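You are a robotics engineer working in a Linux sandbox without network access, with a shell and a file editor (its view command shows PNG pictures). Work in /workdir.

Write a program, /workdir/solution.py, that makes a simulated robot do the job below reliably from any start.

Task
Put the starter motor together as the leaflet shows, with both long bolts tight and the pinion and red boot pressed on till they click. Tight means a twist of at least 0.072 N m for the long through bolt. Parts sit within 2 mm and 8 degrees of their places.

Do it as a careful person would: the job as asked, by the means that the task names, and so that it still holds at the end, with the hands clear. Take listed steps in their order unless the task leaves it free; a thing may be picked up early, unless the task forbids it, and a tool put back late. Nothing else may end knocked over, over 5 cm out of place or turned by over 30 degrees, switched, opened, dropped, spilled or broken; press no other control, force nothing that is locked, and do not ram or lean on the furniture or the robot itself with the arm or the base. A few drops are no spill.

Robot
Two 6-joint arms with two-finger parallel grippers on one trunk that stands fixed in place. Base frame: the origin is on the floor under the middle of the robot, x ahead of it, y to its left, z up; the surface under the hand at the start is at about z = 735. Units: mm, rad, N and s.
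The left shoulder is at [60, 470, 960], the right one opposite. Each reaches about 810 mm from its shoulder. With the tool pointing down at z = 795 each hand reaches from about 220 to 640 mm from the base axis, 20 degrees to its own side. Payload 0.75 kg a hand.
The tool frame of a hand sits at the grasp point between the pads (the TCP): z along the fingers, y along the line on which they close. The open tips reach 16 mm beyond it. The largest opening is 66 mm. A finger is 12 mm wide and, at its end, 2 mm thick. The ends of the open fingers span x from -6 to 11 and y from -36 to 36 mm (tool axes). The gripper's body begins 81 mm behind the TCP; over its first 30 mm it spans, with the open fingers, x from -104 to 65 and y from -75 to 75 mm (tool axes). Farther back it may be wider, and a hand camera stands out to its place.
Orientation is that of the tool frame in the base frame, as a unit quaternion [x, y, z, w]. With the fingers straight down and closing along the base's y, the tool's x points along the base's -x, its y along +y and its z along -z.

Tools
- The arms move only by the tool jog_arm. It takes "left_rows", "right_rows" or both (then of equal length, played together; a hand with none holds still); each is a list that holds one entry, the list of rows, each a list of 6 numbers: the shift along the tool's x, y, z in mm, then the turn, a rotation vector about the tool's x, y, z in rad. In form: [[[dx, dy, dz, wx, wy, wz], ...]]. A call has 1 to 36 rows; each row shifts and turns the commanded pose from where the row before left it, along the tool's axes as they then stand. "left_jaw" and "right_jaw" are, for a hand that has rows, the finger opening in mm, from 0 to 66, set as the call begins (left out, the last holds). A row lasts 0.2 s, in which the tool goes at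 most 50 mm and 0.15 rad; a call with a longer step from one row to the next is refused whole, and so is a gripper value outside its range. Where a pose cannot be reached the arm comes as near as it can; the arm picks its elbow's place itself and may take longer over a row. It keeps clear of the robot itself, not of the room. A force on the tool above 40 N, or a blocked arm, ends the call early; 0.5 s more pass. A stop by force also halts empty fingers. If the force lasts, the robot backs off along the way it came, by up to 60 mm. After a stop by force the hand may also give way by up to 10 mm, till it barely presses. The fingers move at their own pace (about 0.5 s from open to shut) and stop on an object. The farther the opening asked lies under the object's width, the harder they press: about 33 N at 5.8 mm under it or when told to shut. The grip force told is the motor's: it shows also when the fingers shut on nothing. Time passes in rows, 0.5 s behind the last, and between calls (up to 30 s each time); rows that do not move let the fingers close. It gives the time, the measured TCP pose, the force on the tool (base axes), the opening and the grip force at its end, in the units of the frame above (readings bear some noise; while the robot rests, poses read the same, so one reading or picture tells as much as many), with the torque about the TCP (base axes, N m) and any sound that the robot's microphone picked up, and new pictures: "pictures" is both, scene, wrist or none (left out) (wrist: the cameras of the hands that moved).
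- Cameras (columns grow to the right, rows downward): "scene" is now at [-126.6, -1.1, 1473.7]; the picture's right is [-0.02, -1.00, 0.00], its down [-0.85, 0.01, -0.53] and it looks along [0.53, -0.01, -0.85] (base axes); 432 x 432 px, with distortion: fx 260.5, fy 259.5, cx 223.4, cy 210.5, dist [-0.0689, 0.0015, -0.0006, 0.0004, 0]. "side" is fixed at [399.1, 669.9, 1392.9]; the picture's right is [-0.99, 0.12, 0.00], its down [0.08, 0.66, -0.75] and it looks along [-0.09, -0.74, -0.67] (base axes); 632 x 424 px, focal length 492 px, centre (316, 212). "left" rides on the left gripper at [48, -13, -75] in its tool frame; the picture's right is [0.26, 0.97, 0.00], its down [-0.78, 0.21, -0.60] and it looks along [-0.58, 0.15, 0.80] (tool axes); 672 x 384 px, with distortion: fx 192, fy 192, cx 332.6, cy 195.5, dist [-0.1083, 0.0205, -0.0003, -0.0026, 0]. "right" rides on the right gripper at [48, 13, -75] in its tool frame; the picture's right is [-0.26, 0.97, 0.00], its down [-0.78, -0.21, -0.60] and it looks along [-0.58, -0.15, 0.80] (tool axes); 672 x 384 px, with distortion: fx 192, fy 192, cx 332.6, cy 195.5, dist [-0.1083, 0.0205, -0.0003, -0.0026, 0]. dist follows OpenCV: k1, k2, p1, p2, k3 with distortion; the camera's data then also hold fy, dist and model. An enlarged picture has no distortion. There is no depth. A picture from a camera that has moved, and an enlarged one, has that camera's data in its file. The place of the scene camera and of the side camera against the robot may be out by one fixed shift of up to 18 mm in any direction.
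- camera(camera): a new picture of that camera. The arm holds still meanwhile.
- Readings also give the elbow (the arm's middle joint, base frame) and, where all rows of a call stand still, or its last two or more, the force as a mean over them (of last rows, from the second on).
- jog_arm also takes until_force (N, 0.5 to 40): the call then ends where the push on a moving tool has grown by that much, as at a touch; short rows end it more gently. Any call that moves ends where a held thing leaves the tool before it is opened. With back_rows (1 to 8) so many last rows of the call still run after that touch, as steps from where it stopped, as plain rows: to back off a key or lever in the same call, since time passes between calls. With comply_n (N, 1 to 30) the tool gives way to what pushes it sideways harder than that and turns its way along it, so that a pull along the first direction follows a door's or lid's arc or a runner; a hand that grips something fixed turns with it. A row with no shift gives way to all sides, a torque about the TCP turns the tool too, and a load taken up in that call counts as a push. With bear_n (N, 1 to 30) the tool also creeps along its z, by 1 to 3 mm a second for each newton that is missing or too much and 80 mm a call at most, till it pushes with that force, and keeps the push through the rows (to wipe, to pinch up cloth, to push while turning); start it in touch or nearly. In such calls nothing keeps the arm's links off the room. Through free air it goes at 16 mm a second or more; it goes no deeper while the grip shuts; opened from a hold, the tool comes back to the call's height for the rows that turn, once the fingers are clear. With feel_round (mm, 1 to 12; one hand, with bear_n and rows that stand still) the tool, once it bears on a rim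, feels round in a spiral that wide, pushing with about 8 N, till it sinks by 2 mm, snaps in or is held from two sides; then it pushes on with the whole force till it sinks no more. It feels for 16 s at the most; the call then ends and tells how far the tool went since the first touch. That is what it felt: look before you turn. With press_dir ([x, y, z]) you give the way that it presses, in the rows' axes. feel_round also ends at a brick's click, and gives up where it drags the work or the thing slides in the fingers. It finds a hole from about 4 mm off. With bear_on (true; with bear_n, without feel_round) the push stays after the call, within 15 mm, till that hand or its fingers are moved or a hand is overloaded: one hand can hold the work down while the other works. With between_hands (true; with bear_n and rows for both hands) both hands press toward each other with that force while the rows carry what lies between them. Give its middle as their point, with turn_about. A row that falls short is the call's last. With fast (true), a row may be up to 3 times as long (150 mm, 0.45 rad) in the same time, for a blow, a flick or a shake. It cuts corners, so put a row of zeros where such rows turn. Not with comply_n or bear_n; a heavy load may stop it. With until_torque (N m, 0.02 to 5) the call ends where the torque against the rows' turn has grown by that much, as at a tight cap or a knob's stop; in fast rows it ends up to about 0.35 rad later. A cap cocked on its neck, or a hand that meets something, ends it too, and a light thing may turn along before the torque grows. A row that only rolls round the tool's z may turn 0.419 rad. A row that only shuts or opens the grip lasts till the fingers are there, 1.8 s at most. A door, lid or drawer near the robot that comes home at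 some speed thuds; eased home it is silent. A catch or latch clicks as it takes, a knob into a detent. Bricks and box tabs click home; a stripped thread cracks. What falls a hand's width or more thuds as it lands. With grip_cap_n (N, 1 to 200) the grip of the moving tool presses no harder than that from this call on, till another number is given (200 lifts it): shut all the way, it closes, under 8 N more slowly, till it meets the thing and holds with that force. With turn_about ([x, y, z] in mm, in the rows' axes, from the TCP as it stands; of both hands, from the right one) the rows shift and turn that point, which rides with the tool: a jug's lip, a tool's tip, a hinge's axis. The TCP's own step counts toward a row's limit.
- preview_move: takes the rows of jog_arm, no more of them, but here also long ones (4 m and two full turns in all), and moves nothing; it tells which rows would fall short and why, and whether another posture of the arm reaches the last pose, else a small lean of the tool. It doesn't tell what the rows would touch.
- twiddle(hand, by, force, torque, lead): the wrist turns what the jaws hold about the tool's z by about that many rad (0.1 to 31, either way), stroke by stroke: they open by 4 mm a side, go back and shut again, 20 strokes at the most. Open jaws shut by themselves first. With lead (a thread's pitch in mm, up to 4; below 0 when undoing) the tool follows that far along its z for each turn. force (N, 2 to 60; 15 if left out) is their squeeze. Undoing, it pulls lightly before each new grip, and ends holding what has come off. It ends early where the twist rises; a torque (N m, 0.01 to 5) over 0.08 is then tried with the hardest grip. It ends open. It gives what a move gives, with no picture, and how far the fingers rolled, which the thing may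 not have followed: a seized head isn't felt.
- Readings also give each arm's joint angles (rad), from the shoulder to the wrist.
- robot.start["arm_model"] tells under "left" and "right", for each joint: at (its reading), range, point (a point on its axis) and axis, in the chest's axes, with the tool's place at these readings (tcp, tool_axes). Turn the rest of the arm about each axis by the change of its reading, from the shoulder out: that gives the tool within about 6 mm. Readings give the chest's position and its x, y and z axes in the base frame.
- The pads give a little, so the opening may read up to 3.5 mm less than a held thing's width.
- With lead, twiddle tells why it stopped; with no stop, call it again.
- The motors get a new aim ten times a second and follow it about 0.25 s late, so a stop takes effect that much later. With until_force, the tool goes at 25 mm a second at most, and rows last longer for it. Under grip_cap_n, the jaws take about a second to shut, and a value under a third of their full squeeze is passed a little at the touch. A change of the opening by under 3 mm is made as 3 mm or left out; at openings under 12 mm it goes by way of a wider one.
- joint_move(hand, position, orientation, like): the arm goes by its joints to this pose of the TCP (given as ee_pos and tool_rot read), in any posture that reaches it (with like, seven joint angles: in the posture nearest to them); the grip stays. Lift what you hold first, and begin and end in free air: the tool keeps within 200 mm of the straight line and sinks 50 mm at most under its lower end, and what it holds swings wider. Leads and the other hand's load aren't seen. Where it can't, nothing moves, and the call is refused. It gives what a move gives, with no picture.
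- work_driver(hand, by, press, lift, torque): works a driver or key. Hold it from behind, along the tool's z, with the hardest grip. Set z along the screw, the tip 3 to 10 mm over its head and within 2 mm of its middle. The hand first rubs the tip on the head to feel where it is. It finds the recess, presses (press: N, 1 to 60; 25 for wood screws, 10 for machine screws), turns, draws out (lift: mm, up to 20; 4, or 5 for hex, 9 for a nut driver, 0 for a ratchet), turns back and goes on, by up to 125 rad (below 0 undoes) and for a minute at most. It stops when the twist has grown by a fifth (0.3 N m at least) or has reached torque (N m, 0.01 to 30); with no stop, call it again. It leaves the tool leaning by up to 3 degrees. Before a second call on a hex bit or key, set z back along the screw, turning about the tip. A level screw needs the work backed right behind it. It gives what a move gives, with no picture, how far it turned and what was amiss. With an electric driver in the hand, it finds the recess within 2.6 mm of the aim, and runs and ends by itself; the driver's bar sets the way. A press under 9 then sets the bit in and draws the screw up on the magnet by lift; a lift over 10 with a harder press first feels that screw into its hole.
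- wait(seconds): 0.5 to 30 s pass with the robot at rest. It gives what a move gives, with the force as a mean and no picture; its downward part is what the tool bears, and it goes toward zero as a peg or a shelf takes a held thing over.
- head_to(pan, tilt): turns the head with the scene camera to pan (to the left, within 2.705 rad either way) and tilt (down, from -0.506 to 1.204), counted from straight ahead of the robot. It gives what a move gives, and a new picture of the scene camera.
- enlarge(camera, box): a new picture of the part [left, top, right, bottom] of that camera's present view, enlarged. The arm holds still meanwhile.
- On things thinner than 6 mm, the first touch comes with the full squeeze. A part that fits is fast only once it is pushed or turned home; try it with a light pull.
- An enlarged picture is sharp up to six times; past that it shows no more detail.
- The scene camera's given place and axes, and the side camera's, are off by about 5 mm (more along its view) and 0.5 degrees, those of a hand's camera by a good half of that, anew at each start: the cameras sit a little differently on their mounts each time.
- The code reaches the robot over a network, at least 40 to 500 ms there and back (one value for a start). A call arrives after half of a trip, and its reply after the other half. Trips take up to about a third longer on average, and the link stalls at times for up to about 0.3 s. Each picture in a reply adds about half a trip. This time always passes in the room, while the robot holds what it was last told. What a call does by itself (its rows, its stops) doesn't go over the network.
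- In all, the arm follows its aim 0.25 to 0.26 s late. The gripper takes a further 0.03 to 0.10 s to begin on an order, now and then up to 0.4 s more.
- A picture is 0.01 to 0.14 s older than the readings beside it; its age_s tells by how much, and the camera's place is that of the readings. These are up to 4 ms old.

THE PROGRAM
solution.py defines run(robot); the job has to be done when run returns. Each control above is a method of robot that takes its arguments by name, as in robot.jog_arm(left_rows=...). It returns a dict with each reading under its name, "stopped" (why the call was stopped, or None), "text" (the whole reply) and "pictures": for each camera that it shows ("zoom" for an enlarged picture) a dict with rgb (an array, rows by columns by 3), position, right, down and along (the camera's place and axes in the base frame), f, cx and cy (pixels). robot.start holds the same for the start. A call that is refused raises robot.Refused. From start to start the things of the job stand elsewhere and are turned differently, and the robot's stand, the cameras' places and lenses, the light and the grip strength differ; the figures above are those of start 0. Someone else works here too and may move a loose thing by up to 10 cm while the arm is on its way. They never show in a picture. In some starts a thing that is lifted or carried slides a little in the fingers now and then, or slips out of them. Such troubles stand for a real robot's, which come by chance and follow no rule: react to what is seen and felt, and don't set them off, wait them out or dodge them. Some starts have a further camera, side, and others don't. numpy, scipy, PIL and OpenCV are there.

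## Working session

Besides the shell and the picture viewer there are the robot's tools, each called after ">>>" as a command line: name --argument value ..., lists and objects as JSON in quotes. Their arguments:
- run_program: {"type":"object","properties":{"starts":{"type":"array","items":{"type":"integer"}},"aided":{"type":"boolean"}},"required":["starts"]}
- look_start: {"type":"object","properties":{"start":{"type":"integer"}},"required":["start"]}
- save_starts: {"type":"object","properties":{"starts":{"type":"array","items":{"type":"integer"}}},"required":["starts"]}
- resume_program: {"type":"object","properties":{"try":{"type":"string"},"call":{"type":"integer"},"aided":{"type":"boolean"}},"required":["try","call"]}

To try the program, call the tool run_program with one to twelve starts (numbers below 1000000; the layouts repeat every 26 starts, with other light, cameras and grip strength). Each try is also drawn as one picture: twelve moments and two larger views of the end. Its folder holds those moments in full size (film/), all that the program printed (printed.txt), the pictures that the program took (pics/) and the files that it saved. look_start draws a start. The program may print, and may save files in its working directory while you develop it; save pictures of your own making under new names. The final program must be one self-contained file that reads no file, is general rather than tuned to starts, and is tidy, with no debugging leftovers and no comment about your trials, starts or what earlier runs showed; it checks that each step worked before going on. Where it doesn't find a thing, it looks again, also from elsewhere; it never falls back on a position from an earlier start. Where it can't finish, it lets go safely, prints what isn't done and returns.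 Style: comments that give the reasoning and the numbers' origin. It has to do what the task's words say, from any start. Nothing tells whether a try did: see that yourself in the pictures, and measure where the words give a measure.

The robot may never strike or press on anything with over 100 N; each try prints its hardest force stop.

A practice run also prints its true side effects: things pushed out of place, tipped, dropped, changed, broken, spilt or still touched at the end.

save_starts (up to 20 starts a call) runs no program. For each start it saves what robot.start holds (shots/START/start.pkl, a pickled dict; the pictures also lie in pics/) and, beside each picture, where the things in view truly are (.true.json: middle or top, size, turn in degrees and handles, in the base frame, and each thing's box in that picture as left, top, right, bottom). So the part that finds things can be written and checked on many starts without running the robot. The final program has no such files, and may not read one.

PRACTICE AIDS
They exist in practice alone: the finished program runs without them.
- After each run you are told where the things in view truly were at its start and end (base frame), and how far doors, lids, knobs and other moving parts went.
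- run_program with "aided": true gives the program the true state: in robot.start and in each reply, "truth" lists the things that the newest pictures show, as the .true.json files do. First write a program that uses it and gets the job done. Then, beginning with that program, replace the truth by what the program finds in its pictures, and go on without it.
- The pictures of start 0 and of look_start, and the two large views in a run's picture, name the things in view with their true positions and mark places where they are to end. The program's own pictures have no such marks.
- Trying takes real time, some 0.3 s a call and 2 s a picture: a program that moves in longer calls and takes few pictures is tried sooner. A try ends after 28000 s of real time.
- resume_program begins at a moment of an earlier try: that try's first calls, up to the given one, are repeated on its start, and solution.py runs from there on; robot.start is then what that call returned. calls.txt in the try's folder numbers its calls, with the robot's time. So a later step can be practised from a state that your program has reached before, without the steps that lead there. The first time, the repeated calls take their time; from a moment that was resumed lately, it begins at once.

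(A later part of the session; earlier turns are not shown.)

```bash
cd /workdir; cat src/f_parts.py src/g_room.py src/h_calibrate.py
```

```text
# ---------------------------------------------------------------------------
# The parts, measured on enlarged pictures. Each model stands on z = 0 the way
# up that it goes into the motor, whose axis is the bracket's z.
# ---------------------------------------------------------------------------

ENDS = "ends"


class Kind:
    """solids: the shape. paints: its colours, the most telling first. grips: (point between the
    fingertips, width, direction in which the fingers close: an angle about z, None for any, or
    ENDS for along z). fold: how many turns about z look alike (0: any)."""

    def __init__(self, name, solids, paints, grips=(), fold=0):
        self.name, self.solids, self.paints, self.grips, self.fold = name, solids, paints, grips, fold
        self.cloud = surface(solids)
        self.height = self.cloud[:, 2].max()
        self.radius = np.hypot(self.cloud[:, 0], self.cloud[:, 1]).max()
        self.middle = Z * self.height / 2
        self.outline = self.cloud[ConvexHull(self.cloud).vertices]
        self.size = max(self.radius, self.height / 2)
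        self.topples = self.height > self.radius


def standing_poses(kind):
    return [spin(yaw * DEG) for yaw in (np.arange(0, 360 / kind.fold, 14) if kind.fold else [0])]


def rest_poses(kind):
    """The turns in which a kind can rest on a flat top."""
    poses = standing_poses(kind)
    if kind.topples:
        if kind is not HOUSING:  # which is alike at both ends
            poses += [pose(axes=rot(X * math.pi)) @ R for R in poses]
        poses += [spin(yaw * DEG) @ pose(axes=rot(Y * 90 * DEG)) @ spin(roll * DEG)
                  for yaw in range(0, 360, 18 if kind.size < 30 else 9) for roll in ((0, 90) if kind.fold == 2 else (0,))]
    return poses


def turned(outline, angle):
    return np.array(outline) @ rot(Z * angle)[:2, :2].T


def only_lines(hull, wanted):
    hull.lines, hull.creases = [line for line in hull.lines if wanted(line)], []
    return hull


# Colours against the board's wood, which takes out the light: log of red over green,
# of green over blue, and of brightness; then how far hue and brightness vary with shading.
WOOD, BENCH = (0, 0, -0.1, 0.08, 0.45), (-0.34, -0.43, -0.4, 0.08, 0.45)
PAPER, SILVER, STEEL = (-0.16, -0.27, 0.45, 0.08, 0.25), (-0.16, -0.27, 0.1, 0.06, 0.5), (-0.16, -0.27, -0.5, 0.07, 0.6)
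BLACK, BROWN, COPPER = (-0.1, -0.2, -1.3, 0.2, 0.35), (0.2, -0.08, -0.3, 0.07, 0.4), (0.45, 0.1, -0.2, 0.15, 0.5)
RED, ORANGE = (0.75, -0.22, -0.4, 0.2, 0.5), (0.6, -0.03, -0.3, 0.17, 0.5)
BRASS, DARK_BRASS = (0.03, 0.36, -0.1, 0.12, 0.4), (0.3, 0.8, -0.8, 0.25, 0.6)

EAR = 34.0  # from the motor's axis to each bolt, along the bracket's y
STUD = -40.0  # the terminal stud, along the bracket's x
BOX = 14.7  # the middle of each brush box, along the holder's y

BRACKET = Kind("end bracket", [
    Lathe([(4.4, 0, 0), (30, 0, 0), (30, 10.1), (25.1, 10.1, 0), (25.1, 16.6), (24.2, 17.4), (23.05, 17.4),
           (23.05, 6.8, 0), (13.7, 6.8, 0), (13.7, 12), (11.85, 12), (11.3, 11.3), (11.3, 7.5, 0), (4.95, 7.5),
           (4.4, 6.8)]),
    Lathe([(0, 6.8, 0), (6.95, 6.8), (6.95, 10.1), (3, 10.1, 0), (3, 21.5, 0), (2, 22.5), (0, 22.5, 0)], (STUD, 0)),
    only_lines(prism([(25, -17.9), (44.1, -30), (52, -27.9), (52, 27.9), (44.1, 30), (25, 17.9)], 0, 6.45),
               lambda line: line[:, 0].max() > 26 and line[:, 2].max() > 1),
    box(-48, -26, -8, 8, 0, 6.8, False),
    *(Lathe([(2.4, 0, 0), (6.83, 0, 0), (6.83, 10.5), (4.25, 10.5), (2.4, 8.7)], (0, y)) for y in (-EAR, EAR)),
    *(Lathe([(0, 6.8, 0), (1.97, 6.8, 0), (1.97, 17.2, 0), (1.13, 18.5), (0, 18.5, 0)], (x, 0)) for x in (-18, 18)),
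    *(circle(3.27, 6.45, (44.1, y)) for y in (-20, 20))],
    [SILVER], [((0, 0, 12.5), 50.2, None)], fold=1)

BEARING = Kind("bearing", [
    Lathe([(3.97, 0, 0), (10.91, 0), (10.91, 5.95), (10.41, 6.95), (9.27, 6.95), (6.04, 6.95), (4.66, 6.95), (3.97, 6.2)])],
    [RED, SILVER], [((0, 0, 4.1), 22, None)])

HOLDER = Kind("brush holder", [
    Lathe([(11.43, 0), (22.32, 0), (22.32, 2.17), (11.43, 2.17)]),
    *(circle(2.37, 2.17, (x, 0)) for x in (-18, 18)),
    # Each box has a back, a sill, two sides and two lips.
    *(box(-6.37, 6.37, s * y0, s * y1, z0, z1) for s in (-1, 1)
      for y0, y1, z0, z1 in ((20.07, 21.21, 2.17, 9.06), (9.58, 12.09, 2, 2.22))),
    *(box(k * x0, k * 7.6, s * y0, s * y1, 2.17, 9.06) for s in (-1, 1) for k in (-1, 1)
      for x0, y0, y1 in ((6.37, 9.3, 20.53), (5.23, 8.53, 9.3)))],
    [DARK_BRASS, BROWN],
    [((0, 0, 5.5), 42.4, 90 * DEG), ((0, BOX, 5.5), 15.2, 0), ((0, -BOX, 5.5), 15.2, 0)], fold=2)

BRUSH = Kind("brush", [
    Hull([(x * (5.97 - chamfer), y * (4.88 - chamfer), z) for x in (-1, 1) for y in (-1, 1)
          for chamfer, z in ((1.15, 0), (0, 1.85), (0, 12.2))]),
    Lathe([(0, 12.2, 0), (1.59, 12.2, 0), (1.59, 12.84), (0, 12.84, 0)])],
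    [BLACK, STEEL], [((0, 0, 8), 12, 0), ((0, 0, 8), 9.8, 90 * DEG)], fold=2)

ARMATURE = Kind("armature", [
    Lathe([(0, 0, 0), (3, 0, 0), (3.82, 0.85), (3.82, 13.5, 0), (8.15, 14.9), (8.15, 25, 0), (15.1, 27.4, 0),
           (15.1, 30, 0), (17.37, 30), (17.37, 54.5), (15.1, 54.5, 0), (15.1, 57.9), (6, 60.7), (6, 64.2),
           (3.82, 64.2, 0), (3.82, 87.5), (3.05, 87.5, 0), (3.05, 98.6, 0), (2, 99.8), (0, 99.8, 0)])],
    [COPPER, STEEL], [((0, 0, 41), 35, None)])

RING = Kind("seal ring", [
    Lathe([(26.3, 0, 0), (27.9, 0, 0), (28.59, 0.8), (28.59, 2.1), (27.9, 2.9, 0), (26.3, 2.9, 0), (25.6, 2.1),
           (25.6, 0.8)])],
    # Squeezed from outside it gives and slips out, so it is taken by its wall.
    [ORANGE], [((27.1 * math.cos(a), 27.1 * math.sin(a), 0.9), 3, a) for a in np.arange(0, 360, 20) * DEG])

HOUSING = Kind("housing", [
    Lathe([(25.56, 0, 0), (27.15, 0), (27.15, 56), (25.56, 56), (25.56, 42.4, 0), (20.12, 42.4), (18.77, 40.9, 0),
           (18.77, 15.1, 0), (20.12, 13.6, 0), (25.56, 13.6, 0)])],
    [BLACK], [((0, 0, 40), 54.3, None)])

SHIM = Kind("shim", [Lathe([(4.36, 0, 0), (8.99, 0, 0), (8.99, 1.6), (4.36, 1.6)])],
            [BRASS], [((0, 0, -0.8), 18, None)])

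COVER = Kind("nose cover", [
    Lathe([(4.22, 0, 0), (24.1, 0, 0), (24.1, 4.72, 0), (28.44, 4.72), (28.44, 9.25), (12.26, 9.25, 0), (12.26, 21.4),
           (11.66, 22.1), (4.92, 22.1), (4.22, 21.4)]),
    *(Lathe([(2.61, 4.22, 0), (6.91, 4.22), (6.91, 9.9), (3.07, 9.9), (2.61, 9.45)], (0, y)) for y in (-34.15, 34.15))],
    [SILVER], [((0, 0, 12.5), 24.5, None)], fold=2)

BOLT = Kind("through bolt", [
    Lathe([(0, 0, 0), (1.9, 0, 0), (2.54, 0.6), (2.54, 69.8, 0), (4.47, 69.8), (4.47, 72.84), (3.63, 74), (2.86, 74),
           (0, 71, 0)])],
    [SILVER], [((0, 0, 69), 8.9, None)])

PINION = Kind("pinion", [
    Lathe([(3.24, 0, 0), (8.83, 0, 0), (8.83, 10.17, 0), (5.77, 10.17), (5.77, 13.22), (3.94, 13.22), (3.24, 12.6)]),
    *(only_lines(prism(turned([(8.62, -1.99), (10.92, -1.29), (10.92, 1.29), (8.62, 1.99)], k * 40 * DEG), 0, 10.17),
                 lambda line: np.hypot(line[:, 0], line[:, 1]).max() > 10) for k in range(9))],
    [STEEL], [((0, 0, 4), 21.5, None)], fold=9)

BOOT = Kind("boot", [
    Lathe([(0, 12, 0), (3.36, 12, 0), (3.36, 0.97), (4.51, 0), (7.48, 0), (7.48, 12.72), (6.65, 15, 0), (5.2, 16.8, 0),
           (3.26, 18), (0, 18, 0)])],
    [RED], [((0, 0, 7), 15, None), ((0, 0, 9), 18, ENDS)])

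# The parts board, with its top at z = 0: the bolts' block, the armature's stand and the ring's rails.
BOARD_SIZE = 145, 300  # half its depth and width
BOARD = box(-BOARD_SIZE[0], BOARD_SIZE[0], -BOARD_SIZE[1], BOARD_SIZE[1], -10, 0)
FIXTURES = [box(89, 111, -266, -194, 0, 50), box(90, 120, 105, 135, 0, 16),
            box(-58, -2, 239, 243, 0, 8), box(-58, -2, 267, 271, 0, 8)]
BOARD_THICKNESS = 10.0
# Where the board's rails and holes can hold a part's foot.
RESTS = {BEARING: [(-30, 100, 8)], HOLDER: [(-30, 175, 8)], RING: [(-30, 255, 8)], SHIM: [(-30, -95, 8)],
         ARMATURE: [(105, 120, 4)], BOLT: [(100, -205, 0), (100, -255, 0)]}
# The leaflet is an A3 sheet that leans back by 25 degrees; the middle of its foot is the origin.
LEAFLET = Hull([(x, y, z) for x, z in ((-1, 0), (193, 0), (115, 270)) for y in (-215, 215)], False)


# ---------------------------------------------------------------------------
# What lies where, and ways for a hand that keep clear of it
# ---------------------------------------------------------------------------

BENCH_Z = 735.0  # the height given for the work surface; the arms are calibrated to it
BOARD_Z = BENCH_Z + BOARD_THICKNESS
PLATFORM = box(-400, 205, -700, 700, 700, 812, False)  # the robot's own base plate
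FAR = 30.0  # clearances beyond this are not told apart


class Part:
    def __init__(self, kind):
        self.kind = kind
        self.T = None  # its pose, as last seen
        self.in_motor = None  # its pose in the bracket's frame, once it is fitted
        self.mishaps = []  # (arm, tool axes) of the grasps that did not hold

    @property
    def body(self):
        return self.kind.solids, self.T

    @property
    def centre(self):
        return apply(self.T, self.kind.middle)


class Room:
    def __init__(self):
        self.bracket = Part(BRACKET)
        self.parts = [self.bracket]
        self.board = None
        self.walls = [PLATFORM]
        self.fixture_cloud = surface(FIXTURES, 3.5)
        self.clutter = np.zeros((0, 3))

    def cloud(self, without=()):
        """Points on everything that stands on the bench."""
        clouds = [apply(p.T, p.kind.cloud) for p in self.parts if p.T is not None and p not in without]
        if self.board is not None:
            clouds.append(apply(self.board, self.fixture_cloud))
        return np.vstack([self.clutter] + clouds)

    def bodies(self, without=(), near=None):
        """What can hide something near this point."""
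        return [(FIXTURES, self.board)] + [p.body for p in self.parts if p.T is not None and p not in without
                                           and np.linalg.norm((p.centre - near)[:2]) < 90]

    def floor(self, points):
        """The height of board or bench under each point."""
        local = apply(inv(self.board), points) * [1, 1, 0] - Z
        return np.where(BOARD.distance(local.reshape(-1, 3)) < 0, BOARD_Z, BENCH_Z)

    def on_rest(self, kind, T):
        foot = apply(inv(self.board), T[:3, 3])
        return T[2, 2] > 0.95 and any(np.abs(foot - rest).max() < 7 and abs(foot[2] - rest[2]) < 3.5
                                      for rest in RESTS.get(kind, ()))

    def lay(self, kind, R, view, pixel):
        """The pose, turned as R, of a thing that rests with its middle on this line of sight."""
        T = pose(view.at_height(pixel, BOARD_Z + kind.size / 2)[0]) @ R @ pose(-kind.middle)
        for _ in range(3):
            points = apply(T, kind.outline)
            middle = apply(T, kind.middle)
            T = pose(view.at_height(pixel, middle[2] - (points[:, 2] - self.floor(points)).min())[0] - middle) @ T
        return T

    def lies(self, kind, view, pixel):
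        """All the ways in which a kind can rest on this line of sight."""
        turns = rest_poses(kind)
        x, y, _ = apply(inv(self.board), view.at_height(pixel, BOARD_Z + kind.size / 2)[0])
        # On the board's edge it may have tipped outward, onto the bench.
        for beyond, outward in ((abs(x) - BOARD_SIZE[0], X * np.sign(x)), (abs(y) - BOARD_SIZE[1], Y * np.sign(y))):
            if abs(beyond) < kind.radius + 8:
                hinge = np.cross(Z, self.board[:3, :3] @ outward)
                turns += [pose(axes=rot(hinge * tilt * DEG)) @ R for tilt in (18, 38) for R in standing_poses(kind)]
        return [self.lay(kind, R, view, pixel) for R in turns]

    def headroom(self, points):
        """The least distance of the points from bench, board and walls."""
        least = min(points[:, 2].min() - BENCH_Z, *(wall.distance(points).min() for wall in self.walls))
        if self.board is not None:
            least = min(least, BOARD.distance(apply(inv(self.board), points)).min())
        return least

    def clearance(self, T, hulls, cloud):
        """The least distance of these solids, carried by the tool at T, from the room and the cloud."""
        least = min(FAR, self.headroom(apply(T, np.vstack([hull.corners for hull in hulls]))))
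        local = apply(inv(T), cloud[np.abs(cloud[:, :2] - T[:2, 3]).max(1) < 220])
        for hull in hulls:
            close = local[local[:, 2] < hull.corners[:, 2].max() + least]
            close = close[((close > hull.corners.min(0) - least) & (close < hull.corners.max(0) + least)).all(1)]
            if len(close):
                least = min(least, hull.distance(close).min())
        return least

    def travel(self, arm, T, margin=14.0, jaw=None):
        """Go to T by the lowest way that keeps the margin: up, across and down."""
        hulls = fingers(max(arm.width, jaw or 0)) + PALM + ([arm.hold.hull] if arm.hold else [])
        cloud = self.cloud()
        if jaw and jaw > arm.width + 2 and self.clearance(arm.tool, fingers(jaw), cloud) < 4:
            self.lift_clear(arm, jaw)
        start = arm.tool
        ends = [self.clearance(P, hulls, cloud) for P in (start, T)]

        def clear(angles, least):
            return all(self.clearance(arm.true_pose(q), hulls, cloud) >= least for q in angles)

        for rise in (0, 15, 30, 50, 75, 100, 130, 170, 220):
            level = min(start[2, 3], T[2, 3]) + rise
            high = [arm.within_reach(up(level - P[2, 3]) @ P) if level > P[2, 3] + 1 else P for P in (start, T)]
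            rising = [] if high[0] is start else arm.line(high[0], pace=22)
            across = arm.sweep(rising[-1] if rising else arm.q, arm.solve(high[1]))
            between = [(a + b) / 2 for a, b in zip(across, across[1:])]
            if clear(across + between, min(margin, *(end + rise / 2 - 1 for end in ends))):
                sinking = [] if high[1] is T else arm.line(T, across[-1], pace=22)
                if clear(rising, min(ends[0], margin) - 2) and clear(sinking, min(ends[1], margin) - 2):
                    return arm.follow(rising + across + sinking, jaw=jaw)
        raise Trouble(f"no clear way for the {arm.side} arm")

    def lift_clear(self, arm, jaw=0):
        """Straight up, till the fingers and what they hold are free of everything, also when opened to `jaw`."""
        hulls, cloud = fingers(max(arm.width, jaw)) + ([arm.hold.hull] if arm.hold else []), self.cloud()
        rise = next((h for h in range(18, 120, 6) if self.clearance(up(h) @ arm.tool, hulls, cloud) > 7), 120)
        arm.go(arm.within_reach(up(rise) @ arm.tool))

    def viewpoints(self, arm, point, distance, yaws, tilts, roll=0.0, margin=20.0):
        """Tool poses that point the fingers at a place from this far off, the easiest first."""
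        away = point - arm.shoulder
        poses = np.array([pose(point, hand_axes(math.atan2(away[1], away[0]) + yaw * DEG, tilt * DEG, roll * DEG))
                          @ pose((-12, 0, -TIP - distance)) for yaw in yaws for tilt in tilts])
        cost = arm.strain(poses) + [(yaw - yaws[0]) ** 2 / 900 + (tilt - tilts[0]) ** 2 / 100
                                    for yaw in yaws for tilt in tilts]
        cloud = self.cloud()
        for i in np.argsort(cost):
            if np.isfinite(cost[i]) and self.clearance(poses[i], fingers(66) + PALM, cloud) >= margin:
                yield cost[i], poses[i]

    def park(self, arm):
        """Off to its own side, out of the other arm's way and the head camera's sight."""
        place = arm.points[SHOULDER] + [260, 40 * np.sign(arm.shoulder[1]), 0]
        if np.linalg.norm(arm.tool[:3, 3] - place) > 40:
            self.travel(arm, pose(place, hand_axes(-0.3 * np.sign(arm.shoulder[1]), 0)), margin=25, jaw=None if arm.hold else 66)


# ---------------------------------------------------------------------------
# Calibration: each hand's camera on its own fingertips, each arm on the bracket
# ---------------------------------------------------------------------------

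def calibrate_mount(arm):
    """Find where the camera sits on the hand. The fingertips are one rigid model per opening,
    so each picture is fitted as if the camera had been moved to put its finger at opening 0."""
    pictures = []
    for opening in (66, 24):
        arm.set_jaw(opening)
        for side in (-1, 1):
            frame = zoom_frame(View(arm.lens, arm.mount), ball([4, side * (arm.width / 2 + 2), 6], 15))
            picture = arm.robot.enlarge(camera=arm.side, box=frame)["pictures"]["zoom"]
            pictures.append((picture, side, arm.width))
    arm.set_jaw(66)
    return fit_mount(arm, pictures)


def fit_mount(arm, pictures):
    best = None
    for depth in (-5, 0, 5):
        # Each fingertip's apparent place gives a line on which the camera lies.
        A, b, shares = np.eye(3) / 5 ** 2, arm.told_mount[:3, 3] / 5 ** 2, []
        for picture, side, opening in pictures:
            view, tip = View(picture, arm.told_mount), [fingers(opening)[0 if side < 0 else 3]]
            T = pose(unit(np.array([TIP_MIDDLE, 0, TIP]) - view.eye) * depth)
            T, _ = slide_to_edges(tip, T, view, 7)
            T, share, _, cover = fit_edges(tip, T, [view], [3, 3, 3, 1e-4, 1e-4, 1e-4], start=5.5)
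            weight = np.linalg.inv(cover[:3, :3] + 0.1 ** 2 * np.eye(3)) * (share > 0.3)
            A, b = A + weight, b + weight @ (view.eye - T[:3, 3])
            shares.append(share)
        if best is None or np.mean(shares) > best[0]:
            best = np.mean(shares), np.linalg.solve(A, b)
    arm.mount = pose(best[1], arm.told_mount[:3, :3])
    return best[0]


def fit_errors(arm, sights, target):
    """The arm's errors that best explain where its camera saw the target from each posture."""
    def misfit(x):
        errors = x * ERROR_SPREAD
        # The model leaves about 0.3 mm and 3 mrad unexplained.
        return np.r_[np.ravel([gap(target, arm.true_pose(q, errors) @ arm.mount @ seen) / np.repeat([0.3, 0.003], 3)
                               for q, seen in sights]), x]

    result = least_squares(misfit, arm.errors / ERROR_SPREAD, loss="soft_l1", f_scale=2.0, max_nfev=12)
    arm.errors = result.x * ERROR_SPREAD
    return np.abs(result.fun[:-len(ERROR_SPREAD)]).max()


# Yaw, tilt and roll of the hand (degrees): wide apart, so that they tell the joints' errors apart.
CALIBRATION_VIEWS = [(0, 15, 0), (0, 35, 0), (-50, 20, -15), (-60, 0, 15), (60, 0, -15), (50, 25, 15), (0, 0, 0)]


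def calibrate(arm, room, bracket):
    """Before this the hand may be 30 mm off, so the first looks are from well above. Returns whether it worked."""
    sights = []
    for yaw, tilt, roll in CALIBRATION_VIEWS:
        rough = len(sights) < 2
        spots = (spot for distance in ((130, 160) if rough else (70, 100, 130)) for spot in room.viewpoints(
            arm, bracket.centre, distance, [yaw, yaw / 2], range(tilt, 55, 5), roll, FAR if rough else 20))
        _, spot = next(spots, (None, None))
        if spot is None:
            continue
        room.travel(arm, spot, margin=FAR if rough else 20)
        if arm.mount is arm.told_mount:
            calibrate_mount(arm)
        doubt = 45 if not sights else 12
        view = arm.look(ball(bracket.centre, 48 + doubt / 2))
        guesses = [bracket.T @ spin(a * DEG) for a in ((-8, -4, 0, 4, 8) if rough else (0,))]
        T, share, *_ = match(BRACKET.solids, guesses, view, doubt, [20, 20, 20, 0.1, 0.1, 0.1], room.bodies([bracket], bracket.centre))
        if share > 0.35:
            sights.append((view.q, inv(view.T) @ T))
            fit_errors(arm, sights, bracket.T)
    return len(sights) >= 4
```

```bash
cd /workdir; cat src/i_find.py src/j_plan.py
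```

```text
# ---------------------------------------------------------------------------
# Finding things: colour proposes places, the models' edges decide
# ---------------------------------------------------------------------------

# The stretch of bench that the arms can work on (x, y), and the pixels per mm of its map.
MAP_NEAR, MAP_FAR, MAP_SIDE, MAP_SCALE = 200.0, 720.0, 500.0, 1.5


def overview(robot, camera, whole):
    """Enlargements of all that a camera shows of the bench, joined into one view that looks
    straight down from the camera's place. whole: the camera's full view, with its true pose."""
    grid = np.stack(np.meshgrid(np.arange(MAP_NEAR + 30, MAP_FAR, 10), np.arange(-450, 451, 10), BOARD_Z), -1)
    grid = grid[whole.shows(grid, 2) & (np.linalg.norm(grid - whole.eye, axis=-1) < 2 * (whole.eye[2] - BOARD_Z))]
    pixels, field = whole.project(grid), np.array([whole.width, whole.height])
    size = np.ceil(field / np.clip(MAP_SCALE / whole.scale(grid.mean(0)), 1, 6))
    low, high = pixels.min(0), np.maximum(pixels.max(0) - size, pixels.min(0))
    steps = [np.linspace(a, b, math.ceil((b - a) / (0.92 * s)) + 1) for a, b, s in zip(low, high, size)]
    tiles = []
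    for corner in itertools.product(*steps):
        corner = np.minimum(corner, field - size).round()
        if ((pixels > corner) & (pixels < corner + size)).all(1).any():
            frame = [int(v) for v in (*corner, *(corner + size))]
            tiles.append(View(robot.enlarge(camera=camera, box=frame)["pictures"]["zoom"], whole.T))
    return join(tiles)


def join(tiles):
    eye = tiles[0].eye
    size = round(2 * MAP_SIDE * MAP_SCALE), round((MAP_FAR - MAP_NEAR) * MAP_SCALE)
    view = View({"rgb": np.zeros((size[1], size[0], 3), np.uint8), "f": MAP_SCALE * (eye[2] - BOARD_Z),
                 "cx": (MAP_SIDE - eye[1]) * MAP_SCALE, "cy": (MAP_FAR - eye[0]) * MAP_SCALE}, pose(eye, np.c_[-Y, -X, -Z]))
    total, weights = np.zeros(view.rgb.shape, np.float32), np.zeros(view.rgb.shape[:2], np.float32)
    for tile in tiles:
        H = tile.matrix @ tile.T[:3, :3].T @ view.T[:3, :3] @ np.linalg.inv(view.matrix)
        # Each tile fades toward its border, so that its own exposure leaves no edge.
        fade = np.outer(*(np.minimum(np.arange(n), np.arange(n)[::-1]) for n in tile.rgb.shape[:2])).astype(np.float32)
        rgb, fade = (cv2.warpPerspective(image, H, size, flags=cv2.INTER_LINEAR | cv2.WARP_INVERSE_MAP)
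                     for image in (tile.rgb, fade))
        total, weights = total + rgb * fade[..., None], weights + fade
    view.rgb, view.covered = (total / (weights[..., None] + 1e-6)).astype(np.uint8), weights > 0
    return view


class Survey:
    """A joined view, read in colour."""

    def __init__(self, view):
        self.view = view
        log = np.log(cv2.GaussianBlur(view.rgb.astype(np.float32), (0, 0), 0.8) + 8)
        self.tints = np.dstack([log[..., 0] - log[..., 1], log[..., 1] - log[..., 2], log.mean(2)])
        # The board is the one large thing of a warm, pale colour; it sets the white balance.
        warm = (np.abs(self.tints[..., 0] - 0.17) < 0.15) & (np.abs(self.tints[..., 1] - 0.28) < 0.17) & view.covered
        self.tints -= np.median(self.tints[largest_patch(warm, 12)], axis=0)
        self.wood = largest_patch(self.likeness([WOOD]) > 0.3, 12)
        white = self.likeness([PAPER]) > 0.2
        self.paper = white & largest_patch(grown(white, 3), 10) & ~grown(self.wood, 3)
        self.strange = (self.likeness([WOOD, BENCH]) < 0.02) & view.covered & ~self.paper
        self.taken = ~view.covered

    def likeness(self, paints):
        return np.max([np.exp(-0.5 * (((self.tints - np.float32(p[:3])) / np.float32([p[3], p[3], p[4]])) ** 2).sum(2))
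                       for p in paints], axis=0)

    def places(self, mask, z):
        """Where the lines of sight through these pixels reach the height z."""
        return self.view.at_height(np.argwhere(mask)[:, ::-1], z)

    def take(self, body, margin):
        self.taken |= grown(self.view.mask(body), margin * MAP_SCALE)

    def board(self, known=None):
        """The board's pose, from its outline and its fixtures."""
        T = known
        if T is None:
            corners = cv2.boxPoints(cv2.minAreaRect(self.places(self.wood, BOARD_Z)[:, :2].astype(np.float32)))
            # The robot's base may hide the near side: go by the far one.
            left, right = sorted(sorted(corners, key=lambda c: c[0])[2:], key=lambda c: -c[1])
            T = pose([*(left + right) / 2, BOARD_Z]) @ spin(math.atan2(*((right - left) * [1, -1]))) @ pose(-145 * X)
        solids = [BOARD] + FIXTURES
        T, _ = slide_to_edges(solids, T, self.view, 15)
        return fit_edges(solids, T, [self.view], [20, 20, 15, 0.004, 0.004, 0.05], [([PLATFORM], np.eye(4))], 12)

    def leaflet(self):
        """The pose of the leaflet's foot: the straight line at which white begins most sharply."""
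        points = self.places(self.paper, BENCH_Z)[::3]
        best = 0.25 * 420 * 4 * MAP_SCALE ** 2 / 3, None  # at least a quarter of its width has to show
        for yaw in np.arange(-40, 40, 0.5) * DEG if len(points) else ():
            depth, across, _ = (points @ rot(Z * yaw)).T
            step = np.convolve(np.bincount(depth.clip(0).astype(int)), [1] * 4 + [-1] * 4)[3:]
            if step.max() > best[0]:
                foot = across[np.abs(depth - step.argmax()) < 12]
                best = step.max(), spin(yaw) @ pose([step.argmax(), np.percentile(foot, [2, 98]).mean(), BENCH_Z])
        return best[1]

    def peaks(self, kind, room):
        """The pixels round which there is the most of this kind's first colour, on nothing too bulky to be it."""
        bulky = opened(self.strange & ~self.taken, (1.2 * kind.radius + 4) * MAP_SCALE)
        likeness = self.likeness(kind.paints[:1]) * ~self.taken * ~grown(bulky, 3)
        likeness = cv2.resize(likeness, None, fx=1 / 3, fy=1 / 3, interpolation=cv2.INTER_AREA)
        sigma = 0.75 * kind.radius * MAP_SCALE / 3
        blobs = cv2.GaussianBlur(likeness, (0, 0), sigma) - cv2.GaussianBlur(likeness, (0, 0), 2 * sigma)
        found = np.argwhere((blobs == cv2.dilate(blobs, np.ones((7, 7)))) & (blobs > 0.01))
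        pixels = found[np.argsort(-blobs[tuple(found.T)]), ::-1] * 3 + 1
        # The leaflet shows the same parts.
        points = self.view.at_height(pixels, BOARD_Z + 0.6 * kind.height)
        return pixels[np.min([wall.distance(points) for wall in room.walls], axis=0) > 0][:8]

    def candidates(self, kind, room):
        """Poses at which this kind may lie, with their scores, the best first."""
        view, fixtures, spread = self.view, [(FIXTURES, room.board)], [8, 8, 0.5, 0.1, 0.1, 0.2]
        likeness, found = self.likeness(kind.paints) * ~self.taken, []

        def rate(T, share, favour):
            inside = view.mask((kind.solids, T), fixtures)
            if (inside & ~self.taken).sum() > 0.3 * inside.sum():
                rim = grown(inside, 6) & ~grown(inside, 3)
                plain = 1 - 0.7 * (self.strange & ~self.taken)[rim].mean()
                found.append((favour * (share - CHANCE) * plain * math.sqrt(likeness[inside].mean()), share, T))

        # One view can't tell a thing on its rest from one lying flat behind it: the rest goes first.
        for foot in RESTS.get(kind, ()):
            guesses = [room.board @ pose(foot) @ R for R in standing_poses(kind)]
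            rate(*match(kind.solids, guesses, view, 4, spread, fixtures, 1, 4)[:2], 1.3)
        for pixel in self.peaks(kind, room):
            fit = match(kind.solids, room.lies(kind, view, pixel), view, 4 + 0.3 * kind.size, spread, fixtures, 3, 5.5)
            rate(room.lay(kind, pose(axes=fit.T[:3, :3]), view, view.project(apply(fit.T, kind.middle))), fit.share, 1)
        return sorted(found, key=lambda f: -f[0])

    def clutter(self):
        """Points that stand for whatever else lies about. One view gives no height, so each
        thing is taken to be as high as it is wide, anywhere along the line of sight."""
        strange = self.strange & ~self.taken
        depth = cv2.distanceTransform(strange.astype(np.uint8), cv2.DIST_L2, 3) / MAP_SCALE
        height = 1.7 * cv2.dilate(np.minimum(depth, 25), np.ones((31, 31))) * grown(depth > 4, 4 * MAP_SCALE)
        sparse = np.zeros_like(strange)
        sparse[::8, ::8] = True
        return np.vstack([self.places(sparse & (height > h), BOARD_Z + h) for h in range(0, 45, 6)])


def recognise(kind, T, view, room, others, doubt):
    """How a part lies, from a close view of it: each way that it can rest is tried on a
    reduced picture, and the best few on the sharp one."""
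    middle = apply(T, kind.middle)
    coarse = view.reduced(min(1, 20 / (kind.radius * view.scale(middle))))
    if room.on_rest(kind, T):
        guesses, spread = [T @ R for R in standing_poses(kind)], [8, 8, 2, 0.02, 0.02, 0.3]
    else:
        guesses, spread = [T] + room.lies(kind, view, view.project(middle)), [8, 8, 6, 0.1, 0.1, 0.3]
    slid = sorted((slide_to_edges(kind.solids, G, coarse, doubt, others) for G in guesses), key=lambda s: -s[1])
    fits = sorted((fit_edges(kind.solids, G, [coarse], spread, others, 4) for G, _ in slid[:10]), key=lambda f: -f.evidence)
    best = max((fit_edges(kind.solids, fit.T, [view], spread, others, 5.5) for fit in fits[:5]), key=lambda f: f.evidence)
    # One view tells a tilt poorly: a part that fits about as well lying level does lie level.
    level = fit_edges(kind.solids, levelled(kind, best.T), [view], [3, 3, 3, 0.006, 0.006, 0.1], others, 4)
    return level if level.evidence > 0.9 * best.evidence else best


def levelled(kind, T):
    """T, turned about the part's middle so that its axis is upright or level, whichever is nearer."""
    axes = T[:3, :3]
    if abs(axes[2, 2]) > 0.7 or kind.fold == 2:
        highest = axes[:, np.abs(axes[2]).argmax()]
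        turn = align(highest, Z * np.sign(highest[2]))
    else:
        turn = align(axes[:, 2], unit(axes[:, 2] * [1, 1, 0]))
    return pose(apply(T, kind.middle), turn @ axes) @ pose(-kind.middle)


def grown(mask, pixels):
    return cv2.distanceTransform((~mask).astype(np.uint8), cv2.DIST_L2, 5) <= pixels


def opened(mask, pixels):
    """The mask without all that is thinner than twice this."""
    return grown(~grown(~mask, pixels), pixels)


def largest_patch(mask, pixels):
    count, labels, stats, _ = cv2.connectedComponentsWithStats(opened(mask, pixels).astype(np.uint8))
    return labels == 1 + stats[1:, cv2.CC_STAT_AREA].argmax() if count > 1 else np.zeros_like(mask)


# ---------------------------------------------------------------------------
# Choosing a grasp that suits both where a part lies and where it has to go
# ---------------------------------------------------------------------------

LEANS = 0, 6, 12, 18, 24, 30, 36, 42, 45, 48, 51, 54, 57, 66, 78, 90, 102, 114, 123, 129, 135, 141
MOST_TILT = 58 * DEG  # beyond it the hand's body meets the bench
RELEASE = 5.0  # by how much the fingers open to let go
EXTRA_MOVE = 12  # what it costs to put a part down and take it again


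class Grasp(NamedTuple):
    T: np.ndarray  # the tool in the part's frame
    point: np.ndarray  # between the fingertips, in the part's frame
    width: float
    lean: float  # of the fingers from the part's axis, in degrees
    slack: float = 5.0  # the room that each open finger has

    @property
    def opening(self):
        return min(self.width + 2 * self.slack, 66)

    def holds(self, width):
        """Whether this opening is what the fingers read on the part: the pads give by up to 3.5 mm."""
        return max(self.width - 5, 0.8) < width < self.width + 2

    def cant(self, degrees):
        """Tips the part's far side up, about the place where it is held."""
        return pose(self.point, rot(unit(np.cross(Z, self.point)) * degrees * DEG)) @ pose(-self.point)

    def makeshifts(self):
        """For a tight corner: less open, and a little shallower or to one side."""
        return [self._replace(T=self.T @ pose(shift), slack=2.5)
                for shift in ((0, 0, 0), (0, 0, -1.5), (-3, 0, -0.5), (3, 0, -0.5))]


class Plan(NamedTuple):
    cost: float
    arm: Arm
    grasp: Grasp
    target: np.ndarray  # the part's pose where it is put down


@functools.lru_cache(maxsize=None)
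def grasps(kind, grips=None):
    """The fingers lean only about the line on which they close, so that their faces stay flat on the part."""
    found = []
    for point, width, direction in grips or kind.grips:
        turns = np.arange(0, 360, 15) * DEG if direction in (None, ENDS) else direction + np.array([0, math.pi])
        for lean in (90,) if direction is ENDS else LEANS:
            for side, turn in itertools.product((-1, 1) if lean else (1,), turns):
                axes = hand_axes(0, 0, side * 90 * DEG) if direction is ENDS else hand_axes(0, side * lean * DEG)
                axes = rot(Z * (turn - 90 * DEG)) @ axes
                # A leaning fingertip has one corner low: it goes that much higher, and a little past the middle.
                tip = point + Z * math.sin(2 * min(lean, 90) * DEG) + axes[:, 2] * [1, 1, 0] * min(3.0, 0.12 * width)
                T = pose(tip, axes) @ pose((-TIP_MIDDLE, 0, -TIP))
                if min(hull.distance(apply(inv(T), kind.cloud)).min() for hull in PALM) > 5:
                    found.append(Grasp(T, np.array(point, float), width, lean))
    return found


def look_alikes(kind, T):
    """The poses that count as T."""
    count = kind.fold if kind.fold in (1, 2) else 24
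    return [T @ spin(2 * math.pi * k / count) for k in range(count)]


def nearest_alike(kind, T, wanted):
    """Of the poses that count as T, the one that is turned most nearly as `wanted`."""
    turn = heading(inv(T) @ wanted)
    return T @ spin(turn - wrap(turn, 2 * math.pi / kind.fold) if kind.fold in (1, 2) else turn)


def approach(T):
    """The way nearest to straight up on which a part stays between the fingers of a tool at T."""
    return unit(Z - T[:3, 1] * T[2, 1])


def leeway(room, T, opening, cloud):
    """The room that the hand has on its way down to T, beyond the least it needs: the
    fingertips are placed to about 1 mm, and the palm swings a good deal more."""
    least = FAR
    for height in (0, 14, 35):
        P = pose(approach(T) * height) @ T
        least = min(least, room.clearance(P, fingers(opening), cloud) - 0.8, room.clearance(P, PALM, cloud) - 5)
        if least < 0:
            break
    return least


class Planner:
    """Plans for one part, while all else stays where it is."""

    def __init__(self, room, arms, part):
        self.room, self.arms, self.part, self.kind = room, arms, part, part.kind
        self.cloud, self.known = room.cloud([part]), {}

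    def leeway(self, T, opening):
        key = (T.round(1) + 0).tobytes(), opening
            self.known[key] = leeway(self.room, T, opening, self.cloud)

    def move(self, source, targets, rise=0.0, most_lean=180, cant=0):
        """The easiest way to take the part from source to one of the targets, coming
        down from `rise` above it; None if no one grasp will do."""
        choices = [g for g in grasps(self.kind) if g.lean <= most_lean]
        picks = source @ np.array([g.T for g in choices])
        places = np.array(targets)[:, None] @ np.array([g.cant(cant) @ g.T for g in choices])
        # The more a hand leans, the less of the part its fingers cover.
        tilts = [np.arccos(np.clip(-T[..., 2, 2], -1, 1)) for T in (picks, places)]
        leaning = sum(np.where(tilt < MOST_TILT, (tilt / (28 * DEG)) ** 2, np.inf) for tilt in tilts)
        costs = np.array([arm.strain(picks) + arm.strain(up(30) @ picks) + 1.5 * arm.strain(places)
                          + 0.5 * arm.strain(up(rise) @ places) + leaning for arm in self.arms])
        # A way of taking hold that has gone wrong is tried again only for want of another.
        for arm, axes in self.part.mishaps:
            costs[self.arms.index(arm)] += 5 * (np.einsum("gij,ij->g", picks[:, :3, :3], axes) > 2.8)
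        best = None
        for index in np.argsort(costs, axis=None):
            a, t, g = np.unravel_index(index, costs.shape)
            cost, grasp = costs[a, t, g], choices[g]
            if not np.isfinite(cost) or (best and cost > best.cost):
                break
            if -6 < self.leeway(picks[g], grasp.opening) < 0:
                cost, grasp = cost + 6, max(grasp.makeshifts(), key=lambda m: min(self.leeway(source @ m.T, m.opening), 1))
            spare = [self.leeway(source @ grasp.T, grasp.opening)]
            if spare[0] >= 0:
                spare.append(self.leeway(targets[t] @ grasp.cant(cant) @ grasp.T, min(grasp.width + RELEASE, 66)))
                cost += sum(max(0, 3 - s) / 2 for s in spare)
                if spare[1] >= 0 and (best is None or cost < best.cost):
                    best = Plan(cost, self.arms[a], grasp, targets[t])
        return best

    def free_spots(self, near):
        """Places on the board, the best first: with room for a leaning hand, in easy reach, and near this place."""
        grid = apply(self.room.board, [(x, y, 0) for x in range(-100, 121, 20) for y in range(-260, 261, 20)])
        cloud = self.cloud[::7]
        space = np.array([(np.linalg.norm((cloud - p)[:, :2], axis=1) - 0.6 * (cloud[:, 2] - BOARD_Z)).min() for p in grid])
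        reach = np.min([np.linalg.norm((grid - arm.shoulder)[:, :2], axis=1) for arm in self.arms], axis=0)
        # The motor will grow tall, and hands will work all round it.
        space = np.minimum(space, np.linalg.norm((grid - self.room.bracket.centre)[:, :2], axis=1) - 90)
        cost = np.maximum(50 + self.kind.radius - space, 0) / 8 + np.maximum(reach - 480, 0) / 30
        return grid[np.argsort(cost + np.linalg.norm(grid - near, axis=1) / 100)]

    def set_down(self, source, spot, turns):
        kind = self.kind
        return self.move(source, [pose(spot - Z * apply(R, kind.outline - kind.middle)[:, 2].min()) @ R @ pose(-kind.middle)
                                  for R in turns])

    def detour(self, near, *wish):
        """A first move to a free spot near a place, from which the part can be taken to its
        seat, or failing that be stood up. wish: the arguments of `move` from the targets on."""
        kind, best, spots = self.kind, None, []
        lying = [[R @ spin(k * 90 * DEG) for k in range(4)] for R in rest_poses(kind)[::3] if abs(R[2, 2]) < 0.5]
        # A long thing is not stood on its end.
        standing = [look_alikes(kind, R) for R in standing_poses(kind)[::2] if kind.height < 2.5 * kind.radius]
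        for spot in self.free_spots(near):
            if any(np.linalg.norm(spot - other) < 70 for other in spots):
                continue
            spots.append(spot)
            for turns in standing + lying:
                first = self.set_down(self.part.T, spot, turns)
                if not first or (best and first.cost > best.cost):
                    continue
                second, further = self.move(first.target, *wish), 0
                if not second and standing and first.target[2, 2] < 0.5:
                    second, further = self.set_down(first.target, spot, standing[0]), 2 * EXTRA_MOVE
                if second and (not best or first.cost + second.cost + further < best.cost):
                    best = first._replace(cost=first.cost + second.cost + further)
            if (best and best.cost < 12 * len(spots)) or len(spots) == 6:
                break
        return best
```

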